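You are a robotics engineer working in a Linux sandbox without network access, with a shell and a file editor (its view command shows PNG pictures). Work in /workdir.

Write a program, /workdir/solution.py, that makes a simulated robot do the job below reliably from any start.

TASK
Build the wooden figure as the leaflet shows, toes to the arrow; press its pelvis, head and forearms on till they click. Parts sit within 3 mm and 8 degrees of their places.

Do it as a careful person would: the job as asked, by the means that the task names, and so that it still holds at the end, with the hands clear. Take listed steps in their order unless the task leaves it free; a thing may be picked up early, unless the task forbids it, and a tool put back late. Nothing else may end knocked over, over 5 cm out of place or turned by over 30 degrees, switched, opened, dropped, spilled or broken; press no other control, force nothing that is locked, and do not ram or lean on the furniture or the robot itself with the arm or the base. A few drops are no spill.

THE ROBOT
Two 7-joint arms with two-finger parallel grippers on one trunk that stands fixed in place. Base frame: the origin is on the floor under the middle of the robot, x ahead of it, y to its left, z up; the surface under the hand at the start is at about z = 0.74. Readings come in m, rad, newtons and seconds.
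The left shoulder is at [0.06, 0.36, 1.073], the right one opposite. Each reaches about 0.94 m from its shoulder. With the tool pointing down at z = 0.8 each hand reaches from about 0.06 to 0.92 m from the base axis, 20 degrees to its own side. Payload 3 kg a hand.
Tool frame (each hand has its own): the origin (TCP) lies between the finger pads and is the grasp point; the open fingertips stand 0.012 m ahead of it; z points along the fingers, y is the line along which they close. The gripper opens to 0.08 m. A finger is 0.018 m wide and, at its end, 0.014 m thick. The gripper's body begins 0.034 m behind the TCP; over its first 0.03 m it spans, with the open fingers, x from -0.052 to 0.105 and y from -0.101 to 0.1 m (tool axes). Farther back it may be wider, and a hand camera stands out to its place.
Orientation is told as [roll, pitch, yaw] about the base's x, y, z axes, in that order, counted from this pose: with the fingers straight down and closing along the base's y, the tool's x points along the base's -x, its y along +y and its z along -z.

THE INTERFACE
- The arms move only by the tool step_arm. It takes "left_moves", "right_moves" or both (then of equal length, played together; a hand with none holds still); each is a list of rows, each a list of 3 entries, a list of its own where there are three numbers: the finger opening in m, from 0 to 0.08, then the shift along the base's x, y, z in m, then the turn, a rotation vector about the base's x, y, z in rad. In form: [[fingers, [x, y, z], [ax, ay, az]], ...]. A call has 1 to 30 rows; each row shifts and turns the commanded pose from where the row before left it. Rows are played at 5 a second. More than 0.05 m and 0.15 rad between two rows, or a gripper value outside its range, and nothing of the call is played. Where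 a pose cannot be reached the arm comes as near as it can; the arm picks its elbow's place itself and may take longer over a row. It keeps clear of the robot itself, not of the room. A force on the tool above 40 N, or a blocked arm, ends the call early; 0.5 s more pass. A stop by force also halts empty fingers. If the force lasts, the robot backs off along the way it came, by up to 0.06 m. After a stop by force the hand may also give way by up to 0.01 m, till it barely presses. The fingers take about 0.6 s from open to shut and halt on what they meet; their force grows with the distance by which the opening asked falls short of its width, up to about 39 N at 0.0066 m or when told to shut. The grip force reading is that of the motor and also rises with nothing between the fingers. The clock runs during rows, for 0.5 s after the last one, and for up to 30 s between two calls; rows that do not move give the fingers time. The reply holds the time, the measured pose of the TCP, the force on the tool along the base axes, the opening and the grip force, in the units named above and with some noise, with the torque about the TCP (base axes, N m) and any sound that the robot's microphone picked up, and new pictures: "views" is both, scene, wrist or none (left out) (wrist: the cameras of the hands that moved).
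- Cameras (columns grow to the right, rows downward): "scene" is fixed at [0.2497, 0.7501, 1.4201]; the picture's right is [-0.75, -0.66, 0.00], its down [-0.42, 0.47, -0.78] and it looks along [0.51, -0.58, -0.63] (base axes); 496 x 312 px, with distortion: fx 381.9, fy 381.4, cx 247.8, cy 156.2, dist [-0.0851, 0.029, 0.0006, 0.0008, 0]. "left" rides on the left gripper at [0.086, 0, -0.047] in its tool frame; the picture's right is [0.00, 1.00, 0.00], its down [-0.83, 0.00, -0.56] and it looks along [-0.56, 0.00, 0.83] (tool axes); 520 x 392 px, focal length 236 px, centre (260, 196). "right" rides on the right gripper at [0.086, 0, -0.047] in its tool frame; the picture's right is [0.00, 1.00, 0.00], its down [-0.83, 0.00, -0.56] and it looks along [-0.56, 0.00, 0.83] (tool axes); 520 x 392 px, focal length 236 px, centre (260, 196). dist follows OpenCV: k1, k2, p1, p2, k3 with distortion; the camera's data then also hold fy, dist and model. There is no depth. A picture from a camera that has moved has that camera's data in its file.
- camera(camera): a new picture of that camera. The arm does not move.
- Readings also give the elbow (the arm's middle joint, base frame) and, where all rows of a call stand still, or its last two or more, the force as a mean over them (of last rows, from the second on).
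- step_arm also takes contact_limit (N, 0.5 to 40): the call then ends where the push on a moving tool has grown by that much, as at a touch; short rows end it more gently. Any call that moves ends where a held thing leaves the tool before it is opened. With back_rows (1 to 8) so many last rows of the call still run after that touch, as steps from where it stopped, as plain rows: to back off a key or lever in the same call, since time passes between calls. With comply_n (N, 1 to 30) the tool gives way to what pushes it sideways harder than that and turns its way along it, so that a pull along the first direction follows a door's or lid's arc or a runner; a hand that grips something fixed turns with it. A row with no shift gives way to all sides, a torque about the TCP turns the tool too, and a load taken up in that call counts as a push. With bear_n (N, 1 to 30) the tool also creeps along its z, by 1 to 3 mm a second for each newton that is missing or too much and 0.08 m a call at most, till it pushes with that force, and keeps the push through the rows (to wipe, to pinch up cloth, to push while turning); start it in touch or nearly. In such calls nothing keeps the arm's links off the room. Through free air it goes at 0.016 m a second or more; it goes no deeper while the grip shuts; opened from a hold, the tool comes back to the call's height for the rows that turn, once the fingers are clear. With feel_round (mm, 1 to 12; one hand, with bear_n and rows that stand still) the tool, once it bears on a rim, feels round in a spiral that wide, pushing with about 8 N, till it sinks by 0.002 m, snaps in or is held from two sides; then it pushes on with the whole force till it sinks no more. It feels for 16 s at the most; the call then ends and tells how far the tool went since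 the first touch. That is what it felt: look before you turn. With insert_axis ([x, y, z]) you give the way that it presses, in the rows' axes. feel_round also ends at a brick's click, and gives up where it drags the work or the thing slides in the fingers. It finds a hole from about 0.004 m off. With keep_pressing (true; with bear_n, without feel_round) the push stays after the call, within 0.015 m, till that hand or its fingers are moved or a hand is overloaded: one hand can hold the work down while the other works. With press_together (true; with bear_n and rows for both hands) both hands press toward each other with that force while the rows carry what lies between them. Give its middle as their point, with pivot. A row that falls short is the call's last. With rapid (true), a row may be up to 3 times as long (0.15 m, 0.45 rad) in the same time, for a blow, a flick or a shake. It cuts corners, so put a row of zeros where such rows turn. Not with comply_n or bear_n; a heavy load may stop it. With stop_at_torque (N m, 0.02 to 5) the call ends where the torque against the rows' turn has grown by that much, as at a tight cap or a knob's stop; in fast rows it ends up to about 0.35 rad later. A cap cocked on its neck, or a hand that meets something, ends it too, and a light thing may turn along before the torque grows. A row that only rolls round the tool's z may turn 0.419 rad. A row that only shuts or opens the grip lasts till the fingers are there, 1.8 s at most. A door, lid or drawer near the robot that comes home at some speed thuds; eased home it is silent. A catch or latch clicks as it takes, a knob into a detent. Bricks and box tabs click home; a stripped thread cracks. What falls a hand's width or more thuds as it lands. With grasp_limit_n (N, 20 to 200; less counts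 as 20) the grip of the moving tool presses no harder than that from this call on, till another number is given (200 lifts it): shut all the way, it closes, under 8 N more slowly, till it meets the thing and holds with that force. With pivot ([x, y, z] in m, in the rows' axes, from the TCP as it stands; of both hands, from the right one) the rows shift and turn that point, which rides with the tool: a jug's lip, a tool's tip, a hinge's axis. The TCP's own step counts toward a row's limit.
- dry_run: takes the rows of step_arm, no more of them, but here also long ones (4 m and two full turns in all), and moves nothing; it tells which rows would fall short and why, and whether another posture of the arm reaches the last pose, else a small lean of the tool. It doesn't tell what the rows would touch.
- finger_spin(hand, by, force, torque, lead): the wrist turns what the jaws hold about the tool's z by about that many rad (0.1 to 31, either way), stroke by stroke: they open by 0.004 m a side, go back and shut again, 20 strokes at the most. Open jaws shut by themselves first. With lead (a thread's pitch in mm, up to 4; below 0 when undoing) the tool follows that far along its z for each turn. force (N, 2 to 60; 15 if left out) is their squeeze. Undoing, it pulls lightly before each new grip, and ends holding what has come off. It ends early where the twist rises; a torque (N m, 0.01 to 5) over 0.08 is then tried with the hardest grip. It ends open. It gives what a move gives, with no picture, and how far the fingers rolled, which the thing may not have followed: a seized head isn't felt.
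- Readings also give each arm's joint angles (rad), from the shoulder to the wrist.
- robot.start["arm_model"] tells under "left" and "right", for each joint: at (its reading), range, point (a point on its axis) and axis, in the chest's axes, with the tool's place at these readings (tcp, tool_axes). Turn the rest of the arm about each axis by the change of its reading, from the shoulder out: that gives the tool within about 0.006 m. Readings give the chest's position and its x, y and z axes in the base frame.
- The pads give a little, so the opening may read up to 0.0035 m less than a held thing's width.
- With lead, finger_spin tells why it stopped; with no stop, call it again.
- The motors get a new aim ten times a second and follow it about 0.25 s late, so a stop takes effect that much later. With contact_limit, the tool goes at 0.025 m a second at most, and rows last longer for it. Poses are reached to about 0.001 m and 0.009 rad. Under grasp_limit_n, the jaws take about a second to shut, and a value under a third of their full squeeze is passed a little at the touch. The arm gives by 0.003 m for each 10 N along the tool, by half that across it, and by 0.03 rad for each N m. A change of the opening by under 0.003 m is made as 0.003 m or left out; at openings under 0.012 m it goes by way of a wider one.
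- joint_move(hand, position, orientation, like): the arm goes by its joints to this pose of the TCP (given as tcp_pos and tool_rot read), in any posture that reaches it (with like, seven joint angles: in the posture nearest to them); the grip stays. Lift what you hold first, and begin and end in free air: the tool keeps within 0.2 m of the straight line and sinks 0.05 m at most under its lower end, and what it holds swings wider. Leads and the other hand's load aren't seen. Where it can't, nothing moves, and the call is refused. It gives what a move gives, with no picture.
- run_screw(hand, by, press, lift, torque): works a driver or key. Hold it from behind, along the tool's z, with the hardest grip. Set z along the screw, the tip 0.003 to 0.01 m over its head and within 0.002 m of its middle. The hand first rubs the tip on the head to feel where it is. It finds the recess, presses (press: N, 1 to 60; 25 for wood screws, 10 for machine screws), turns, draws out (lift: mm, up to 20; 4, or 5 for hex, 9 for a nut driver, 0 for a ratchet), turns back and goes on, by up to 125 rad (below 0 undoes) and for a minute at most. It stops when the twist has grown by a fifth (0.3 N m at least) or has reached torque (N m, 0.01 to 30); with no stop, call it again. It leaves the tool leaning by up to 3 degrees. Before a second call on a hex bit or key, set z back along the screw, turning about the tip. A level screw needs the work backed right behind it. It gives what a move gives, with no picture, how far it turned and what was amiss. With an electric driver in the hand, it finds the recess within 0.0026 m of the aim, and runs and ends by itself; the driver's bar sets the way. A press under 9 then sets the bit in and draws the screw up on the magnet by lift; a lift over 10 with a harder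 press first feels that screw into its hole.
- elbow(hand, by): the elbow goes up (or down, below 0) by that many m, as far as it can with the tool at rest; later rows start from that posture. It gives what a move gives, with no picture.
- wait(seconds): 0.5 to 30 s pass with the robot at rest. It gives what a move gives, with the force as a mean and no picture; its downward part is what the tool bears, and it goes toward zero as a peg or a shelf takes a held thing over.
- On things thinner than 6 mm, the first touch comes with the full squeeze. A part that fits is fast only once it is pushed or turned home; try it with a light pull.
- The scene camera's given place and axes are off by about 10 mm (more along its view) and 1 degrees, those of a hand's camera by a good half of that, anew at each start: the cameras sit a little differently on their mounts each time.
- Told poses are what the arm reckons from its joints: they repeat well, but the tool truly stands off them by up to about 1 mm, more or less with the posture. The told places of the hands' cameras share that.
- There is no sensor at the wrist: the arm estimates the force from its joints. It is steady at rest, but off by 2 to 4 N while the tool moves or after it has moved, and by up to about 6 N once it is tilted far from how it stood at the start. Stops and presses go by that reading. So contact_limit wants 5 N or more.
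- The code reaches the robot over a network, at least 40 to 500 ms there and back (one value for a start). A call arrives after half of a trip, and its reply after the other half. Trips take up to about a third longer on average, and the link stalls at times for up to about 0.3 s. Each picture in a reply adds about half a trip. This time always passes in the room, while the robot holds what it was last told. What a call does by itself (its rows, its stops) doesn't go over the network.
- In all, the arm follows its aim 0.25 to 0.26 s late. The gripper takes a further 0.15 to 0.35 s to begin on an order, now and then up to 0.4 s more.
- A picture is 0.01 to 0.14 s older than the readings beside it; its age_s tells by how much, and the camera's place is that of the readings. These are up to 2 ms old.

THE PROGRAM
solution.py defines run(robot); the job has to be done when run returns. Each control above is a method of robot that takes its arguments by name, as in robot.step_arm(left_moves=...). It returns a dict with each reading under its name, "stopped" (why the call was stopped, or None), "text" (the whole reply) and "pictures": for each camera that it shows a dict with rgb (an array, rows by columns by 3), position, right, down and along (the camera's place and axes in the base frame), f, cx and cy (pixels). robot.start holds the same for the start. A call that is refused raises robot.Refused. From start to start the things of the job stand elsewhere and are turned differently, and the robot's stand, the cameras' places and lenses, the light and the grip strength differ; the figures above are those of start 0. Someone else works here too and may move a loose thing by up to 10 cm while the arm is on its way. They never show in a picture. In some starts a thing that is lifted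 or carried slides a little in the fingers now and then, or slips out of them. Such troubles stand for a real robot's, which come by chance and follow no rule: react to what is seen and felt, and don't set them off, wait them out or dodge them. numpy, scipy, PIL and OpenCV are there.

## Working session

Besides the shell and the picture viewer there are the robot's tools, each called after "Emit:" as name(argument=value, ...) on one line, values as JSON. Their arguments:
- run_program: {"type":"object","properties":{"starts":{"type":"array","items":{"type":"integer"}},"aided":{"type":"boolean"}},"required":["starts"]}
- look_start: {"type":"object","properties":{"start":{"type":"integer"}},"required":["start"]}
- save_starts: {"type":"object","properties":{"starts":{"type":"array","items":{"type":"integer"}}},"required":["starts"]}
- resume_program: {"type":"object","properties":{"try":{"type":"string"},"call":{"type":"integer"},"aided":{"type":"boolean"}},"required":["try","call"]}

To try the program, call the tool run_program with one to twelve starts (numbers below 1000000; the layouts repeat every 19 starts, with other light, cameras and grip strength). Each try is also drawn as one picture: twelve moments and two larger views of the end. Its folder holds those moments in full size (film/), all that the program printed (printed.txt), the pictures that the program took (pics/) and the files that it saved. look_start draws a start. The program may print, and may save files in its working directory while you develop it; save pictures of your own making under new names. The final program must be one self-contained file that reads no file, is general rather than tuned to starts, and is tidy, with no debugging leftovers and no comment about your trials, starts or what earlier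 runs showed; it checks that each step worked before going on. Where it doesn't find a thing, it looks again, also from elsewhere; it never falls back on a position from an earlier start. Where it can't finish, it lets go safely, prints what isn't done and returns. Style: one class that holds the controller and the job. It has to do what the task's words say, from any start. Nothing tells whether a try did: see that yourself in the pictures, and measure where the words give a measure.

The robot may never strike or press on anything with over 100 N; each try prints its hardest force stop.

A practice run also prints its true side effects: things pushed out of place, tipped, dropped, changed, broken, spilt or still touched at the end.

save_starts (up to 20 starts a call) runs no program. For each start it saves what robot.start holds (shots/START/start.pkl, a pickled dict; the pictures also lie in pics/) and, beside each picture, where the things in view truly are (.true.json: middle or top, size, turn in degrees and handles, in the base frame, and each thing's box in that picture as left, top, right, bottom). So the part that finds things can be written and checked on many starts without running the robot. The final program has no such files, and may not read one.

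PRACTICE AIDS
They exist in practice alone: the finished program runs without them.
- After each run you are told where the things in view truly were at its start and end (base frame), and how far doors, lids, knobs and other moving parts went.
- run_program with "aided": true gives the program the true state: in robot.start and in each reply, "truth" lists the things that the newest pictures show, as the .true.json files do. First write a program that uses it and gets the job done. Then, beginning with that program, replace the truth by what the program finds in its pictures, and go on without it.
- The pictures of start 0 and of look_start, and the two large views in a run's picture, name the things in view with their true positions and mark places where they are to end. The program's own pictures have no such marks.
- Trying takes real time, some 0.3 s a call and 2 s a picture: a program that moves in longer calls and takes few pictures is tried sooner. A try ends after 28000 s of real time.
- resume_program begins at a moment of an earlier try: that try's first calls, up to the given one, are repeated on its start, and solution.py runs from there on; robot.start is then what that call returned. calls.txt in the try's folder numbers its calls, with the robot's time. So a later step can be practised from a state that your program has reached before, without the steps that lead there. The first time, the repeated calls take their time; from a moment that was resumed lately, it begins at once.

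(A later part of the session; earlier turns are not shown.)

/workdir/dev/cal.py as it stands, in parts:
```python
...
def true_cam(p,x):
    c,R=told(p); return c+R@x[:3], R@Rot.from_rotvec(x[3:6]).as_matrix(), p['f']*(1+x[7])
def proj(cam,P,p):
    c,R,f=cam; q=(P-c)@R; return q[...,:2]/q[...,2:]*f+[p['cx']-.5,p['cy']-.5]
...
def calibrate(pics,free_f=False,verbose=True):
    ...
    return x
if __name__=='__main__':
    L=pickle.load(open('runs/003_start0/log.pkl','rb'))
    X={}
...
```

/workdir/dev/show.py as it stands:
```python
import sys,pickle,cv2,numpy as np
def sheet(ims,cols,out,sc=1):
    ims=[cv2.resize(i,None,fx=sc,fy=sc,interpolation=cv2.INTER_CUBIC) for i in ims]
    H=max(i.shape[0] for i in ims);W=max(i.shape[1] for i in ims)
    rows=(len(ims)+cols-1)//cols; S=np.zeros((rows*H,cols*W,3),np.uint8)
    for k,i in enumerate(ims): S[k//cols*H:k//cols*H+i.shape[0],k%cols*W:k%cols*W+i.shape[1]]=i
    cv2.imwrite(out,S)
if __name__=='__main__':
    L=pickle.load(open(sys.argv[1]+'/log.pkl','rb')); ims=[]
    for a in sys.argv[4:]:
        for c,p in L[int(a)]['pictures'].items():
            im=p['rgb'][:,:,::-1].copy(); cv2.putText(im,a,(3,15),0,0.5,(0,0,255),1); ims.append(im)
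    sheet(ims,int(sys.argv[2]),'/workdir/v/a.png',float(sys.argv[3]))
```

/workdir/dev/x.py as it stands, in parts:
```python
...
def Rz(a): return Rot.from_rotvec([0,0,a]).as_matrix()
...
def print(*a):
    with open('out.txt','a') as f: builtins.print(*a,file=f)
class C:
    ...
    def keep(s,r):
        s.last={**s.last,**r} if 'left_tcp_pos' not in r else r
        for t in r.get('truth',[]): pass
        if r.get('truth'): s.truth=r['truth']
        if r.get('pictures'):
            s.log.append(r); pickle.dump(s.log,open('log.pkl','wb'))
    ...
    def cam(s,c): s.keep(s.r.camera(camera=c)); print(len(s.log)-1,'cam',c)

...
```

Emit:
run_program(starts=[19,20,21,23,24,27,29,32,34,35], aided=true)

```text
start 19: the program ran to its end; ended at 24 s after 8 calls; force stops 0; side effects: none; picture: runs/006_start19/film.png
truly, at the start (base frame, m): figure base middle [0.88, 0.034, 0.832], turned -132.0 degrees; figure foot middle [0.578, 0.256, 0.747], turned -45.0 degrees; figure shin middle [0.674, 0.221, 0.769], turned -12.0 degrees; knee ball middle [0.665, 0.416, 0.747], turned -174.0 degrees; figure thigh middle [0.743, 0.311, 0.777], turned -125.0 degrees; figure foot middle [0.611, 0.089, 0.747], turned -109.0 degrees; figure shin middle [0.706, 0.111, 0.769], turned 148.0 degrees; knee ball middle [0.621, 0.189, 0.747], turned 153.0 degrees; figure thigh middle [0.677, 0.173, 0.769], turned 14.0 degrees; waist ball middle [0.818, 0.184, 0.748], turned -92.0 degrees; figure chest middle [0.565, -0.15, 0.77], turned 105.0 degrees; figure neck middle [0.532, -0.367, 0.746], turned 135.0 degrees; upper arm middle [0.714, 0.068, 0.77], turned 77.0 degrees; upper arm middle [0.754, -0.165, 0.778], turned 93.0 degrees; figure pelvis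 middle [0.556, -0.045, 0.75], turned 45.0 degrees; figure head middle [0.64, -0.382, 0.753], turned -5.0 degrees
truly, at the end (base frame, m): figure base middle [0.88, 0.034, 0.832], turned -132.0 degrees; figure foot middle [0.578, 0.256, 0.747], turned -45.0 degrees; figure shin middle [0.674, 0.221, 0.769], turned -12.0 degrees; knee ball middle [0.665, 0.416, 0.747], turned -174.0 degrees; figure thigh middle [0.743, 0.311, 0.777], turned -125.0 degrees; figure foot middle [0.611, 0.089, 0.747], turned -109.0 degrees; figure shin middle [0.706, 0.111, 0.769], turned 148.0 degrees; knee ball middle [0.621, 0.189, 0.747], turned 153.0 degrees; figure thigh middle [0.677, 0.173, 0.769], turned 14.0 degrees; waist ball middle [0.818, 0.184, 0.748], turned -92.0 degrees; figure chest middle [0.565, -0.15, 0.77], turned 105.0 degrees; figure neck middle [0.532, -0.367, 0.746], turned 135.0 degrees; upper arm middle [0.714, 0.068, 0.77], turned 77.0 degrees; upper arm middle [0.754, -0.165, 0.778], turned 93.0 degrees; figure pelvis middle [0.556, -0.045, 0.75], turned 45.0 degrees; figure head middle [0.64, -0.382, 0.753], turned -5.0 degrees

start 20: the program ran to its end; ended at 20 s after 8 calls; force stops 0; side effects: none; picture: runs/006_start20/film.png
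truly, at the start (base frame, m): figure base middle [0.707, -0.007, 0.832], turned 35.0 degrees; figure foot middle [0.653, 0.289, 0.747], turned 134.0 degrees; figure shin middle [0.577, 0.423, 0.769], turned -162.0 degrees; knee ball middle [0.545, 0.099, 0.747], turned 70.0 degrees; figure thigh middle [0.661, 0.219, 0.769], turned -121.0 degrees; figure foot middle [0.525, 0.405, 0.747], turned 173.0 degrees; figure shin middle [0.602, 0.267, 0.769], turned -85.0 degrees; knee ball middle [0.754, 0.299, 0.755], turned 138.0 degrees; figure thigh middle [0.874, 0.119, 0.75], turned -167.0 degrees; waist ball middle [0.576, -0.41, 0.748], turned -165.0 degrees; figure chest middle [0.586, -0.248, 0.77], turned -169.0 degrees; figure neck middle [0.765, -0.376, 0.754], turned -69.0 degrees; upper arm middle [0.547, 0.041, 0.77], turned 152.0 degrees; upper arm middle [0.614, -0.133, 0.77], turned 143.0 degrees; figure pelvis middle [0.885, -0.051, 0.75], turned 87.0 degrees; figure head middle [0.562, -0.056, 0.753], turned -140.0 degrees
truly, at the end (base frame, m): figure base middle [0.707, -0.007, 0.832], turned 35.0 degrees; figure foot middle [0.653, 0.289, 0.747], turned 134.0 degrees; figure shin middle [0.577, 0.423, 0.769], turned -162.0 degrees; knee ball middle [0.545, 0.099, 0.747], turned 70.0 degrees; figure thigh middle [0.661, 0.219, 0.769], turned -121.0 degrees; figure foot middle [0.525, 0.405, 0.747], turned 173.0 degrees; figure shin middle [0.602, 0.267, 0.769], turned -85.0 degrees; knee ball middle [0.754, 0.299, 0.755], turned 138.0 degrees; figure thigh middle [0.874, 0.119, 0.75], turned -167.0 degrees; waist ball middle [0.576, -0.41, 0.748], turned -165.0 degrees; figure chest middle [0.586, -0.248, 0.77], turned -169.0 degrees; figure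 neck middle [0.765, -0.376, 0.754], turned -69.0 degrees; upper arm middle [0.547, 0.041, 0.77], turned 152.0 degrees; upper arm middle [0.614, -0.133, 0.77], turned 143.0 degrees; figure pelvis middle [0.885, -0.051, 0.75], turned 87.0 degrees; figure head middle [0.562, -0.056, 0.753], turned -140.0 degrees

start 21: the program ran to its end; ended at 25 s after 8 calls; force stops 0; side effects: none; picture: runs/006_start21/film.png
truly, at the start (base frame, m): figure base middle [0.724, 0.041, 0.832], turned -73.0 degrees; figure foot middle [0.465, 0.161, 0.747], turned -71.0 degrees; figure shin middle [0.431, 0.292, 0.769], turned -86.0 degrees; knee ball middle [0.621, 0.229, 0.747], turned -52.0 degrees; figure thigh middle [0.385, 0.186, 0.769], turned 80.0 degrees; figure foot middle [0.367, 0.23, 0.747], turned 86.0 degrees; figure shin middle [0.497, 0.318, 0.777], turned -86.0 degrees; knee ball middle [0.564, 0.064, 0.747], turned 93.0 degrees; figure thigh middle [0.439, 0.355, 0.769], turned 172.0 degrees; waist ball middle [0.447, -0.007, 0.748], turned -94.0 degrees; figure chest middle [0.684, -0.208, 0.77], turned -45.0 degrees; figure neck middle [0.428, -0.068, 0.746], turned 115.0 degrees; upper arm middle [0.464, 0.095, 0.77], turned 158.0 degrees; upper arm middle [0.345, 0.09, 0.77], turned -115.0 degrees; figure pelvis middle [0.662, -0.354, 0.753], turned -125.0 degrees; figure head middle [0.541, -0.099, 0.754], turned 30.0 degrees
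truly, at the end (base frame, m): figure base middle [0.724, 0.041, 0.832], turned -73.0 degrees; figure foot middle [0.465, 0.161, 0.747], turned -71.0 degrees; figure shin middle [0.431, 0.292, 0.769], turned -86.0 degrees; knee ball middle [0.621, 0.229, 0.747], turned -52.0 degrees; figure thigh middle [0.385, 0.186, 0.769], turned 80.0 degrees; figure foot middle [0.367, 0.23, 0.747], turned 86.0 degrees; figure shin middle [0.497, 0.318, 0.777], turned -86.0 degrees; knee ball middle [0.564, 0.064, 0.747], turned 93.0 degrees; figure thigh middle [0.439, 0.355, 0.769], turned 172.0 degrees; waist ball middle [0.447, -0.007, 0.748], turned -94.0 degrees; figure chest middle [0.684, -0.208, 0.77], turned -45.0 degrees; figure neck middle [0.428, -0.068, 0.746], turned 115.0 degrees; upper arm middle [0.464, 0.095, 0.77], turned 158.0 degrees; upper arm middle [0.345, 0.09, 0.77], turned -115.0 degrees; figure pelvis middle [0.662, -0.354, 0.753], turned -125.0 degrees; figure head middle [0.541, -0.099, 0.754], turned 30.0 degrees

start 23: the program ran to its end; ended at 26 s after 8 calls; force stops 0; side effects: none; picture: runs/006_start23/film.png
truly, at the start (base frame, m): figure base middle [0.733, -0.073, 0.832], turned -157.0 degrees; figure foot middle [0.641, 0.233, 0.747], turned 23.0 degrees; figure shin middle [0.636, 0.34, 0.769], turned -13.0 degrees; knee ball middle [0.647, 0.134, 0.747], turned -93.0 degrees; figure thigh middle [0.583, 0.173, 0.769], turned -46.0 degrees; figure foot middle [0.576, 0.346, 0.747], turned -115.0 degrees; figure shin middle [0.614, 0.002, 0.769], turned 44.0 degrees; knee ball middle [0.543, -0.036, 0.747], turned -171.0 degrees; figure thigh middle [0.597, 0.048, 0.769], turned 88.0 degrees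; waist ball middle [0.715, 0.065, 0.748], turned 159.0 degrees; figure chest middle [0.922, -0.382, 0.77], turned 3.0 degrees; figure neck middle [0.544, -0.379, 0.746], turned -78.0 degrees; upper arm middle [0.731, -0.482, 0.77], turned 78.0 degrees; upper arm middle [0.887, -0.301, 0.77], turned 82.0 degrees; figure pelvis middle [0.883, 0.016, 0.75], turned 152.0 degrees; figure head middle [0.85, -0.335, 0.754], turned 140.0 degrees
truly, at the end (base frame, m): figure base middle [0.733, -0.073, 0.832], turned -157.0 degrees; figure foot middle [0.641, 0.233, 0.747], turned 23.0 degrees; figure shin middle [0.636, 0.34, 0.769], turned -13.0 degrees; knee ball middle [0.647, 0.134, 0.747], turned -93.0 degrees; figure thigh middle [0.583, 0.173, 0.769], turned -46.0 degrees; figure foot middle [0.576, 0.346, 0.747], turned -115.0 degrees; figure shin middle [0.614, 0.002, 0.769], turned 44.0 degrees; knee ball middle [0.543, -0.036, 0.747], turned -171.0 degrees; figure thigh middle [0.597, 0.048, 0.769], turned 88.0 degrees; waist ball middle [0.715, 0.065, 0.748], turned 159.0 degrees; figure neck middle [0.544, -0.379, 0.746], turned -78.0 degrees; upper arm middle [0.731, -0.482, 0.77], turned 78.0 degrees; upper arm middle [0.887, -0.301, 0.77], turned 82.0 degrees; figure pelvis middle [0.883, 0.016, 0.75], turned 152.0 degrees; figure head middle [0.85, -0.335, 0.754], turned 140.0 degrees; figure forearm middle [0.628, -0.333, 0.783], turned -88.0 degrees

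start 24: the program ran to its end; ended at 22 s after 8 calls; force stops 0; side effects: none; picture: runs/006_start24/film.png
truly, at the start (base frame, m): figure base middle [0.707, -0.04, 0.832], turned -74.0 degrees; figure foot middle [0.569, -0.111, 0.747], turned -177.0 degrees; figure shin middle [0.852, -0.026, 0.769], turned 178.0 degrees; knee ball middle [0.644, 0.079, 0.747], turned 31.0 degrees; figure thigh middle [0.551, 0.073, 0.769], turned 132.0 degrees; figure foot middle [0.622, 0.168, 0.747], turned -160.0 degrees; figure shin middle [0.564, 0.124, 0.769], turned -179.0 degrees; knee ball middle [0.528, 0.337, 0.747], turned -96.0 degrees; figure thigh middle [0.744, 0.214, 0.777], turned 103.0 degrees; waist ball middle [0.709, -0.422, 0.756], turned -53.0 degrees; figure chest middle [0.912, -0.133, 0.77], turned 141.0 degrees; figure neck middle [0.819, -0.219, 0.754], turned -47.0 degrees; upper arm middle [0.789, -0.151, 0.77], turned 157.0 degrees; upper arm middle [0.864, -0.226, 0.77], turned -58.0 degrees; figure pelvis middle [0.783, -0.211, 0.757], turned 163.0 degrees; figure head middle [0.554, -0.219, 0.753], turned 54.0 degrees
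truly, at the end (base frame, m): figure base middle [0.707, -0.04, 0.832], turned -74.0 degrees; figure foot middle [0.569, -0.111, 0.747], turned -177.0 degrees; figure shin middle [0.852, -0.026, 0.769], turned 178.0 degrees; knee ball middle [0.644, 0.079, 0.747], turned 31.0 degrees; figure thigh middle [0.551, 0.073, 0.769], turned 132.0 degrees; figure foot middle [0.622, 0.168, 0.747], turned -160.0 degrees; figure shin middle [0.564, 0.124, 0.769], turned -179.0 degrees; knee ball middle [0.528, 0.337, 0.747], turned -96.0 degrees; figure thigh middle [0.744, 0.214, 0.777], turned 103.0 degrees; waist ball middle [0.709, -0.422, 0.756], turned -53.0 degrees; figure chest middle [0.912, -0.133, 0.77], turned 141.0 degrees; figure neck middle [0.819, -0.219, 0.754], turned -47.0 degrees; upper arm middle [0.864, -0.226, 0.77], turned -58.0 degrees; figure pelvis middle [0.783, -0.211, 0.757], turned 163.0 degrees; figure head middle [0.554, -0.219, 0.753], turned 54.0 degrees; figure forearm middle [0.64, -0.34, 0.783], turned -90.0 degrees

start 27: the program ran to its end; ended at 22 s after 8 calls; force stops 0; side effects: none; picture: runs/006_start27/film.png
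truly, at the start (base frame, m): figure base middle [0.849, -0.052, 0.832], turned 81.0 degrees; figure foot middle [0.83, 0.377, 0.747], turned -76.0 degrees; figure shin middle [0.786, 0.169, 0.777], turned -18.0 degrees; knee ball middle [0.602, 0.353, 0.747], turned -105.0 degrees; figure thigh middle [0.551, 0.315, 0.769], turned 165.0 degrees; figure foot middle [0.552, 0.205, 0.747], turned 172.0 degrees; figure shin middle [0.632, 0.012, 0.769], turned -112.0 degrees; knee ball middle [0.598, 0.151, 0.747], turned -73.0 degrees; figure thigh middle [0.629, 0.087, 0.769], turned -135.0 degrees; waist ball middle [0.707, -0.095, 0.748], turned -87.0 degrees; figure chest middle [0.733, -0.389, 0.778], turned -108.0 degrees; figure neck middle [0.523, -0.236, 0.746], turned 86.0 degrees; upper arm middle [0.753, -0.152, 0.748], turned -3.0 degrees; upper arm middle [0.58, -0.372, 0.77], turned 23.0 degrees; figure pelvis middle [0.613, -0.135, 0.752], turned -163.0 degrees; figure head middle [0.549, -0.091, 0.753], turned 41.0 degrees
truly, at the end (base frame, m): figure base middle [0.849, -0.052, 0.832], turned 81.0 degrees; figure foot middle [0.83, 0.377, 0.747], turned -76.0 degrees; figure shin middle [0.786, 0.169, 0.777], turned -18.0 degrees; knee ball middle [0.602, 0.353, 0.747], turned -105.0 degrees; figure thigh middle [0.551, 0.315, 0.769], turned 165.0 degrees; figure foot middle [0.552, 0.205, 0.747], turned 172.0 degrees; figure shin middle [0.632, 0.012, 0.769], turned -112.0 degrees; knee ball middle [0.598, 0.151, 0.747], turned -73.0 degrees; figure thigh middle [0.629, 0.087, 0.769], turned -135.0 degrees; waist ball middle [0.707, -0.095, 0.748], turned -87.0 degrees; figure chest middle [0.733, -0.389, 0.778], turned -108.0 degrees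; figure neck middle [0.523, -0.236, 0.746], turned 86.0 degrees; upper arm middle [0.753, -0.152, 0.748], turned -3.0 degrees; upper arm middle [0.58, -0.372, 0.77], turned 23.0 degrees; figure pelvis middle [0.613, -0.135, 0.752], turned -163.0 degrees; figure head middle [0.549, -0.091, 0.753], turned 41.0 degrees

start 29: the program ran to its end; ended at 25 s after 8 calls; force stops 0; side effects: none; picture: runs/006_start29/film.png
truly, at the start (base frame, m): figure base middle [0.753, -0.004, 0.832], turned -93.0 degrees; figure foot middle [0.593, -0.063, 0.747], turned 28.0 degrees; figure shin middle [0.662, 0.122, 0.769], turned 47.0 degrees; knee ball middle [0.808, 0.138, 0.747], turned -176.0 degrees; figure thigh middle [0.671, 0.376, 0.777], turned -173.0 degrees; figure foot middle [0.767, 0.147, 0.747], turned -179.0 degrees; figure shin middle [0.556, 0.348, 0.769], turned 6.0 degrees; knee ball middle [0.795, 0.478, 0.747], turned 71.0 degrees; figure thigh middle [0.702, 0.173, 0.769], turned -120.0 degrees; waist ball middle [0.79, -0.321, 0.756], turned -114.0 degrees; figure chest middle [0.914, -0.126, 0.77], turned 35.0 degrees; figure neck middle [0.577, -0.207, 0.746], turned 40.0 degrees; upper arm middle [0.596, 0.151, 0.77], turned -134.0 degrees; upper arm middle [0.525, -0.128, 0.77], turned 7.0 degrees; figure pelvis middle [0.651, -0.17, 0.754], turned -147.0 degrees; figure head middle [0.727, -0.232, 0.761], turned -159.0 degrees
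truly, at the end (base frame, m): figure base middle [0.753, -0.004, 0.832], turned -93.0 degrees; figure foot middle [0.593, -0.063, 0.747], turned 28.0 degrees; figure shin middle [0.662, 0.122, 0.769], turned 47.0 degrees; knee ball middle [0.808, 0.138, 0.747], turned -176.0 degrees; figure thigh middle [0.671, 0.376, 0.777], turned -173.0 degrees; figure foot middle [0.767, 0.147, 0.747], turned -179.0 degrees; figure shin middle [0.556, 0.348, 0.769], turned 6.0 degrees; knee ball middle [0.795, 0.478, 0.747], turned 71.0 degrees; figure thigh middle [0.702, 0.173, 0.769], turned -120.0 degrees; waist ball middle [0.79, -0.321, 0.756], turned -114.0 degrees; figure chest middle [0.914, -0.126, 0.77], turned 35.0 degrees; figure neck middle [0.577, -0.207, 0.746], turned 40.0 degrees; upper arm middle [0.596, 0.151, 0.77], turned -134.0 degrees; upper arm middle [0.525, -0.128, 0.77], turned 7.0 degrees; figure pelvis middle [0.651, -0.17, 0.754], turned -147.0 degrees; figure head middle [0.727, -0.232, 0.761], turned -159.0 degrees

start 32: the program ran to its end; ended at 24 s after 8 calls; force stops 0; side effects: none; picture: runs/006_start32/film.png
truly, at the start (base frame, m): figure base middle [0.775, -0.109, 0.832], turned 29.0 degrees; figure foot middle [0.58, -0.049, 0.747], turned -179.0 degrees; figure shin middle [0.422, 0.102, 0.769], turned 46.0 degrees; knee ball middle [0.537, 0.044, 0.747], turned 35.0 degrees; figure thigh middle [0.689, 0.348, 0.769], turned -19.0 degrees; figure foot middle [0.372, -0.009, 0.747], turned 168.0 degrees; figure shin middle [0.54, -0.045, 0.769], turned -155.0 degrees; knee ball middle [0.481, 0.137, 0.747], turned -102.0 degrees; figure thigh middle [0.376, 0.257, 0.769], turned 9.0 degrees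; waist ball middle [0.65, 0.042, 0.748], turned 149.0 degrees; figure chest middle [0.38, -0.227, 0.77], turned 97.0 degrees; figure neck middle [0.674, -0.273, 0.746], turned -5.0 degrees; upper arm middle [0.558, -0.202, 0.77], turned -47.0 degrees; upper arm middle [0.704, -0.35, 0.77], turned 23.0 degrees; figure pelvis middle [0.549, -0.132, 0.75], turned -99.0 degrees; figure head middle [0.645, -0.52, 0.754], turned -100.0 degrees
truly, at the end (base frame, m): figure base middle [0.775, -0.109, 0.832], turned 29.0 degrees; figure foot middle [0.58, -0.049, 0.747], turned -179.0 degrees; figure shin middle [0.422, 0.102, 0.769], turned 46.0 degrees; knee ball middle [0.537, 0.044, 0.747], turned 35.0 degrees; figure thigh middle [0.689, 0.348, 0.769], turned -19.0 degrees; figure foot middle [0.372, -0.009, 0.747], turned 168.0 degrees; figure shin middle [0.54, -0.045, 0.769], turned -155.0 degrees; knee ball middle [0.481, 0.137, 0.747], turned -102.0 degrees; figure thigh middle [0.376, 0.257, 0.769], turned 9.0 degrees; waist ball middle [0.65, 0.042, 0.748], turned 149.0 degrees; figure chest middle [0.38, -0.227, 0.77], turned 97.0 degrees; figure neck middle [0.674, -0.273, 0.746], turned -5.0 degrees; upper arm middle [0.558, -0.202, 0.77], turned -47.0 degrees; upper arm middle [0.704, -0.35, 0.77], turned 23.0 degrees; figure pelvis middle [0.549, -0.132, 0.75], turned -99.0 degrees; figure head middle [0.645, -0.52, 0.754], turned -100.0 degrees

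start 34: the program ran to its end; ended at 23 s after 8 calls; force stops 0; side effects: none; picture: runs/006_start34/film.png
truly, at the start (base frame, m): figure base middle [0.665, -0.076, 0.832], turned 170.0 degrees; figure foot middle [0.552, 0.278, 0.747], turned 169.0 degrees; figure shin middle [0.742, 0.403, 0.769], turned 76.0 degrees; knee ball middle [0.774, 0.056, 0.747], turned 105.0 degrees; figure thigh middle [0.715, 0.046, 0.769], turned -114.0 degrees; figure foot middle [0.607, 0.059, 0.747], turned -111.0 degrees; figure shin middle [0.663, -0.203, 0.769], turned 122.0 degrees; knee ball middle [0.575, 0.119, 0.747], turned 35.0 degrees; figure thigh middle [0.645, 0.333, 0.769], turned -5.0 degrees; waist ball middle [0.848, -0.354, 0.756], turned -107.0 degrees; figure chest middle [0.828, -0.136, 0.77], turned -24.0 degrees; figure neck middle [0.595, -0.286, 0.746], turned 152.0 degrees; upper arm middle [0.609, -0.418, 0.77], turned 136.0 degrees; upper arm middle [0.842, -0.059, 0.77], turned -177.0 degrees; figure pelvis middle [0.816, -0.546, 0.754], turned -14.0 degrees; figure head middle [0.875, -0.484, 0.754], turned -74.0 degrees
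truly, at the end (base frame, m): figure base middle [0.665, -0.076, 0.832], turned 170.0 degrees; figure foot middle [0.552, 0.278, 0.747], turned 169.0 degrees; figure shin middle [0.742, 0.403, 0.769], turned 76.0 degrees; knee ball middle [0.774, 0.056, 0.747], turned 105.0 degrees; figure thigh middle [0.715, 0.046, 0.769], turned -114.0 degrees; figure foot middle [0.607, 0.059, 0.747], turned -111.0 degrees; figure shin middle [0.663, -0.203, 0.769], turned 122.0 degrees; knee ball middle [0.575, 0.119, 0.747], turned 35.0 degrees; figure thigh middle [0.645, 0.333, 0.769], turned -5.0 degrees; waist ball middle [0.848, -0.354, 0.756], turned -107.0 degrees; figure chest middle [0.828, -0.136, 0.77], turned -24.0 degrees; figure neck middle [0.595, -0.286, 0.746], turned 152.0 degrees; upper arm middle [0.609, -0.418, 0.77], turned 136.0 degrees; upper arm middle [0.842, -0.059, 0.77], turned -177.0 degrees; figure pelvis middle [0.816, -0.546, 0.754], turned -14.0 degrees; figure head middle [0.875, -0.484, 0.754], turned -74.0 degrees

start 35: the program ran to its end; ended at 23 s after 8 calls; force stops 0; side effects: none; picture: runs/006_start35/film.png
truly, at the start (base frame, m): figure base middle [0.671, -0.058, 0.832], turned -56.0 degrees; figure foot middle [0.8, 0.096, 0.747], turned 100.0 degrees; figure shin middle [0.591, 0.163, 0.769], turned 76.0 degrees; knee ball middle [0.635, 0.232, 0.747], turned -145.0 degrees; figure thigh middle [0.648, 0.116, 0.769], turned 44.0 degrees; figure foot middle [0.718, 0.374, 0.747], turned 143.0 degrees; figure shin middle [0.845, 0.26, 0.777], turned 28.0 degrees; knee ball middle [0.784, 0.424, 0.747], turned -74.0 degrees; figure thigh middle [0.764, 0.258, 0.777], turned 51.0 degrees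; waist ball middle [0.809, -0.086, 0.748], turned 21.0 degrees; figure chest middle [0.899, -0.295, 0.778], turned -49.0 degrees; figure neck middle [0.757, -0.349, 0.754], turned 133.0 degrees; upper arm middle [0.65, -0.215, 0.77], turned -142.0 degrees; upper arm middle [0.862, -0.09, 0.77], turned 92.0 degrees; figure pelvis middle [0.791, -0.4, 0.763], turned -142.0 degrees; figure head middle [0.589, -0.228, 0.753], turned 133.0 degrees
truly, at the end (base frame, m): figure base middle [0.671, -0.058, 0.832], turned -56.0 degrees; figure foot middle [0.8, 0.096, 0.747], turned 100.0 degrees; figure shin middle [0.591, 0.163, 0.769], turned 76.0 degrees; knee ball middle [0.635, 0.232, 0.747], turned -145.0 degrees; figure thigh middle [0.648, 0.116, 0.769], turned 44.0 degrees; figure foot middle [0.718, 0.374, 0.747], turned 143.0 degrees; figure shin middle [0.845, 0.26, 0.777], turned 28.0 degrees; knee ball middle [0.784, 0.424, 0.747], turned -74.0 degrees; figure thigh middle [0.764, 0.258, 0.777], turned 51.0 degrees; waist ball middle [0.809, -0.086, 0.748], turned 21.0 degrees; figure chest middle [0.899, -0.295, 0.778], turned -49.0 degrees; figure neck middle [0.757, -0.349, 0.754], turned 133.0 degrees; upper arm middle [0.65, -0.215, 0.77], turned -142.0 degrees; upper arm middle [0.862, -0.09, 0.77], turned 92.0 degrees; figure pelvis middle [0.791, -0.4, 0.763], turned -142.0 degrees; figure head middle [0.589, -0.228, 0.753], turned 133.0 degrees
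```

```bash
cd /workdir
cat > dev/c2.py <<'E'
from cal import *
import glob
out={}
for d in sorted(glob.glob('runs/006_*')):
    L=pickle.load(open(d+'/log.pkl','rb')); X={}
    for h in ['left','right']:
        X[h]=calibrate([l['pictures'][h] for l in L[1:]],verbose=False); print(d[-2:],h,X[h]*1000)
    out[d]=X
pickle.dump(out,open('dev/cal6.pkl','wb'))
E
time python3 dev/c2.py; cat runs/006_start19/out.txt
python3 - <<'E'
import sys; sys.path.insert(0,'/workdir/dev')
from show import *
ims=[]
for s,i,h in [(29,4,'left'),(24,1,'right'),(34,3,'right'),(21,2,'left')]:
    rgb=pickle.load(open(f'/workdir/runs/006_start{s}/log.pkl','rb'))[i]['pictures'][h]['rgb']
    l=np.log(cv2.GaussianBlur(rgb.astype(np.float32),(0,0),0.7)+4)
    a=l[...,2]-l[...,1]; b=l[...,1]-l[...,0]
    cm=lambda x,lo,hi: cv2.applyColorMap(np.clip((x-lo)/(hi-lo)*255,0,255).astype(np.uint8),cv2.COLORMAP_TURBO)
    ims+=[rgb[...,::-1],cm(a,-1.4,0.2),cm(b,-0.6,0.1)]
sheet(ims,3,'/workdir/v/a.png',1)
E
```

```text
19 left [-0.3156 -0.4677 12.5578  9.6874  7.0712 -4.6598  1.2448 -0.    ]
19 right [-0.6546  0.1601  2.199  -2.9824 -1.789  -4.9771 -0.1729  0.    ]
20 left [ 6.0641 -0.4517 -6.5379  0.2404  2.8949  1.7089  0.3049  0.    ]
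20 right [  0.7939  -1.3213 -10.0609  -2.7653  -5.9715  -3.0159  -0.1297  -0.    ]
21 left [-4.8195  3.9109  0.8844 -3.662  -4.3003  8.8109 -0.5043  0.    ]
21 right [ 2.9152  2.4136  0.7142 -7.8778 -6.2101  2.2374  1.1207 -0.    ]
23 left [ 6.648  -2.6041 -0.1833  6.5333 -5.1119 -4.687  -0.8678  0.    ]
23 right [-1.5878 -2.1898  1.7831  2.5801  0.5218 13.2086 -0.6181  0.    ]
24 left [ -1.1127  -4.2115   0.2406  -0.2515 -15.5702  -3.0364  -0.6444   0.    ]
24 right [ 0.6639 -4.6572  0.5587 -1.1268  2.6436  2.4793  0.3777  0.    ]
27 left [ 1.4365 -3.8481 -1.445   1.521  -0.4204 -9.8684 -1.2448 -0.    ]
27 right [  4.3604   0.8875  -0.6095  -1.903  -11.4798  -0.0483   1.8923  -0.    ]
29 left [-5.2879 -4.9431 -6.5325  9.7404  9.0995  3.8511  1.3724 -0.    ]
29 right [-0.8274 -1.8781 -5.8415 -2.4115  2.466   1.4071 -0.6707  0.    ]
32 left [-1.8028  2.821   4.3432  0.1673  3.1433  0.0089 -0.3192  0.    ]
32 right [ 0.9079 -1.3896 -0.1213  8.7798 12.3293  3.9989  1.2145 -0.    ]
34 left [-0.1675  7.482  -2.2309 13.9037 -3.9265  1.0644 -0.1078 -0.    ]
34 right [ 1.3101  3.6371 -8.3622  8.2304 -0.818   5.535   1.3024 -0.    ]
35 left [ -1.8511  -5.6586 -15.2852  -0.1378  -3.0897   4.7752  -0.1573  -0.    ]
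35 right [-4.1229  1.0271  3.8297  6.3607 -2.9228  3.8768  0.5863  0.    ]
0 [array([-0.,  1.,  0.]), array([ 0.,  0., -0.])] []
1 [array([-0., -1.,  1.]), array([-0.,  0.,  1.])] []
2 [array([-0., -0., -0.]), array([-2.,  1., -1.])] []
3 [array([ 0., -0., -0.]), array([ 2., -1.,  1.])] []
4 [array([ 0., -1.,  1.]), array([ 1.,  0., -0.])] []
5 [array([-2.,  1., -1.]), array([-1.,  0.,  0.])] []
6 [array([ 2., -1.,  1.]), array([-0., -0.,  0.])] []
7 [array([0., 0., 0.]), array([0., 1., 0.])] []
real	0m12.882s
user	0m13.038s
sys	0m0.622s
```

View /workdir/v/a.png

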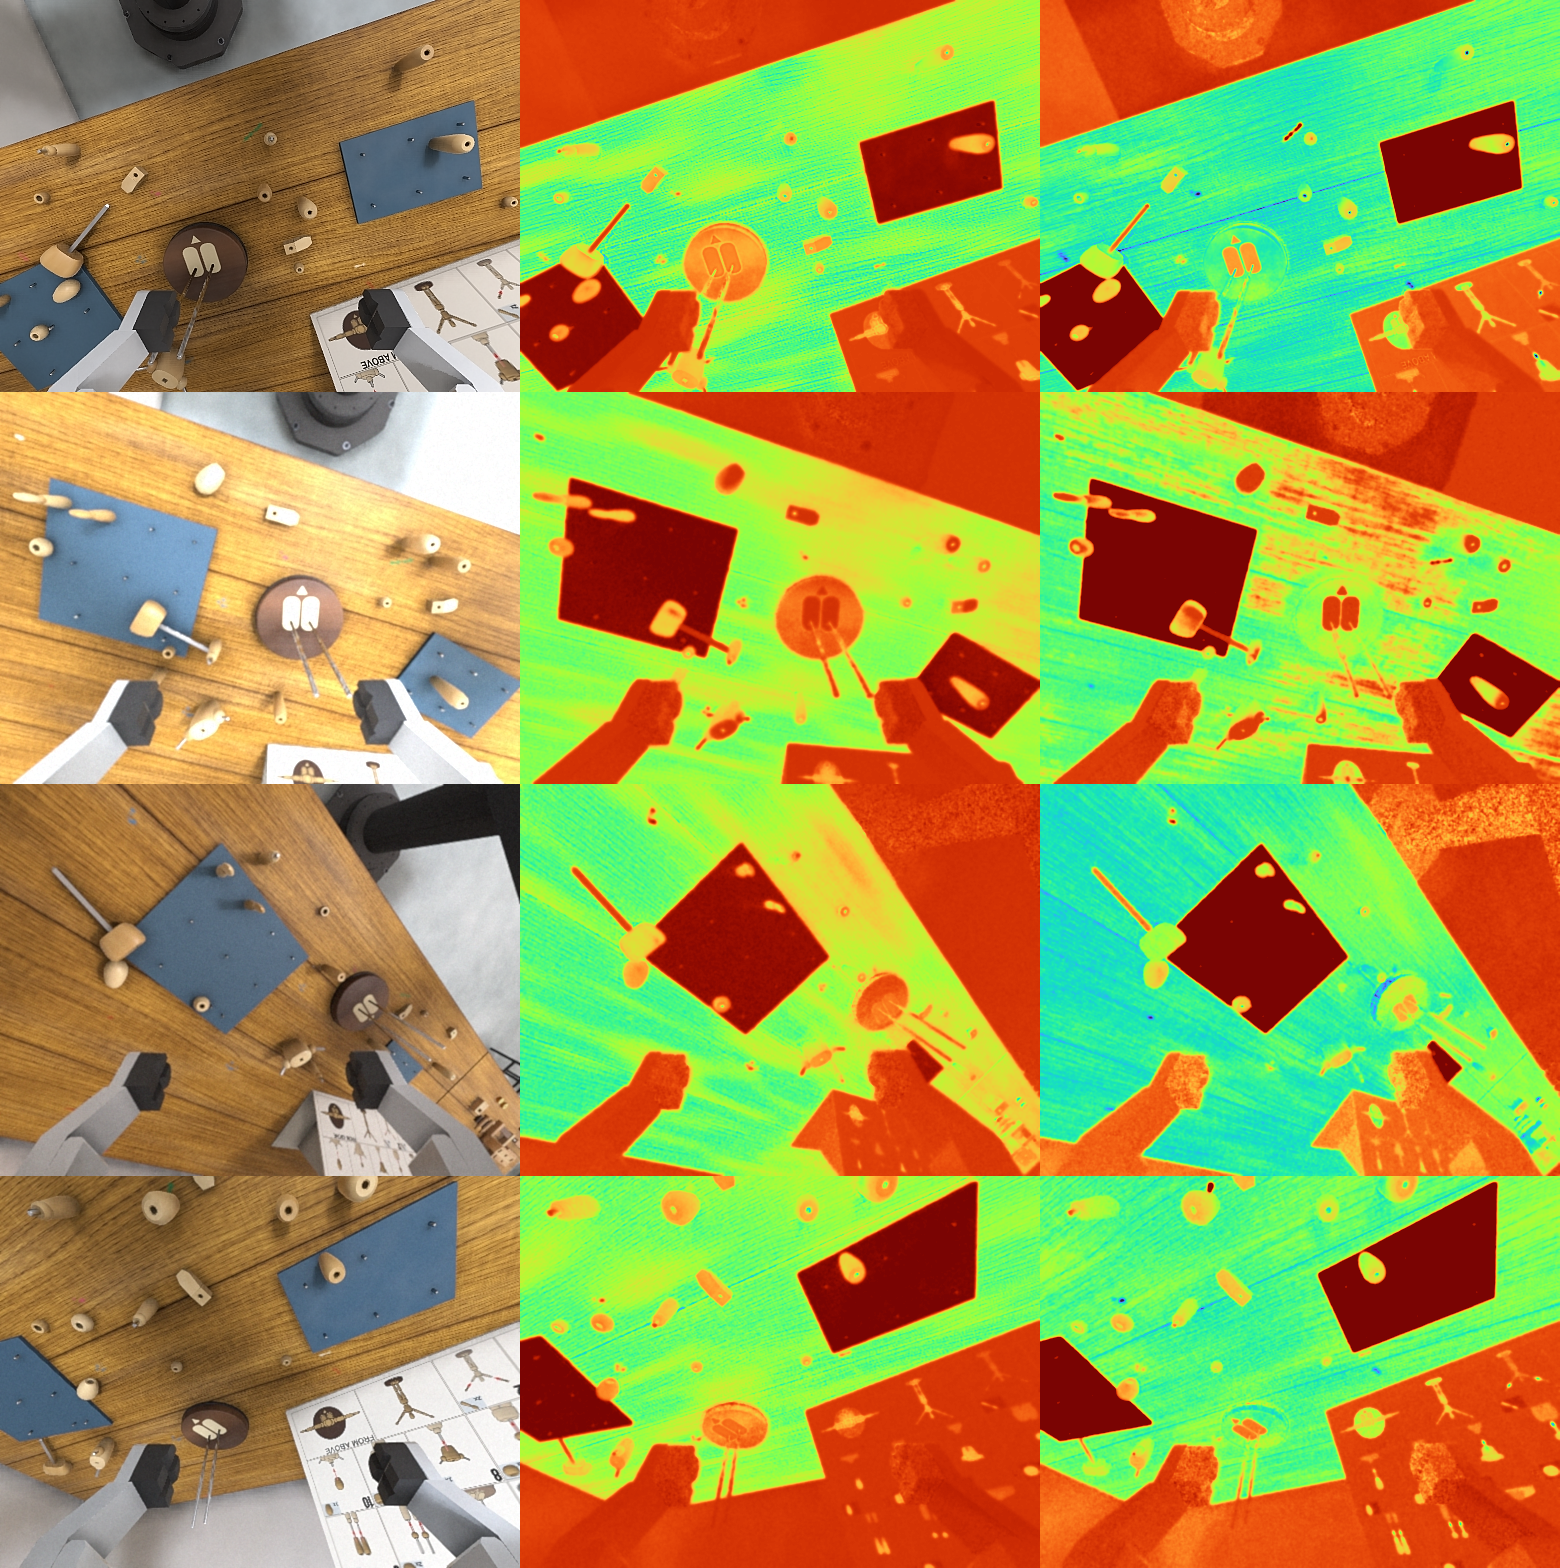

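```bash
cd /workdir; cat > dev/m2.py <<'E'
from cal import *
from show import sheet
from x import Rz
L0=pickle.load(open('runs/003_start0/log.pkl','rb'));X0=pickle.load(open('dev/cal0.pkl','rb'))
L5=pickle.load(open('runs/005_start5/log.pkl','rb'))
import os
if not os.path.exists('dev/cal5.pkl'):
    pickle.dump({'right':calibrate([l['pictures']['right'] for l in L5[1:9]],verbose=False),'left':calibrate([l['pictures']['left'] for l in L5[9:17]],verbose=False)},open('dev/cal5.pkl','wb'))
X5=pickle.load(open('dev/cal5.pkl','rb'))
def rect(L,X,i,o,ex,ey,W,H,res=0.00012):
    (h,p),=L[i]['pictures'].items(); cam=true_cam(p,X[h]); o=np.array(o)
    if ex is None:
        ex=np.cross(o-cam[0],ey); ex/=np.linalg.norm(ex)
    a=(np.arange(W)-W/2)*res;b=(np.arange(H)-H/2)*res
    G=o+a[None,:,None]*np.array(ex)-b[:,None,None]*np.array(ey)
    uv=proj(cam,G,p).astype(np.float32)
    im=cv2.remap(p['rgb'][...,::-1],uv[...,0],uv[...,1],cv2.INTER_CUBIC)
    im=np.clip(im*(1.0*150/im.mean()),0,255).astype(np.uint8)
    for r in range(-20,21):
        for c in range(-20,21): cv2.drawMarker(im,(int(W/2+c*0.005/res),int(H/2+r*0.005/res)),(0,0,255) if r==0 or c==0 else (255,0,0),0,7 if r%2==0 and c%2==0 else 2)
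    cv2.putText(im,str(i),(3,20),0,0.7,(0,0,255),2)
    return im
if __name__=='__main__':
    Z=[0,0,1.]
    ims=[rect(L5,X5,i,np.array(L5[i]['left_tcp_pos'])+[0,0,dz],None,Z,330,750) for i,dz in [(42,-0.01),(64,-0.01),(53,0)]]
    ims+=[rect(L0,X0,i,o,None,Z,330,750) for i,o in [(34,[0.715,0.067,0.77]),(18,[0.754,-0.165,0.778]),(33,[0.818,0.184,0.748])]]
    a=np.hstack(ims)
    b=np.hstack([rect(L0,X0,18,[0.565,-0.15,0.77],Rz(np.radians(108))[:,0],Z,990,750),rect(L0,X0,21,[0.556,-0.045,0.752],Rz(np.radians(135))[:,0]*np.cos(0.1)+np.array(Z)*0.1,Rz(np.radians(45))[:,0],990,750,0.00016)])
    cv2.imwrite('v/a.png',np.vstack([a,b]))
E
python3 dev/m2.py
```

```text
(no output)
```

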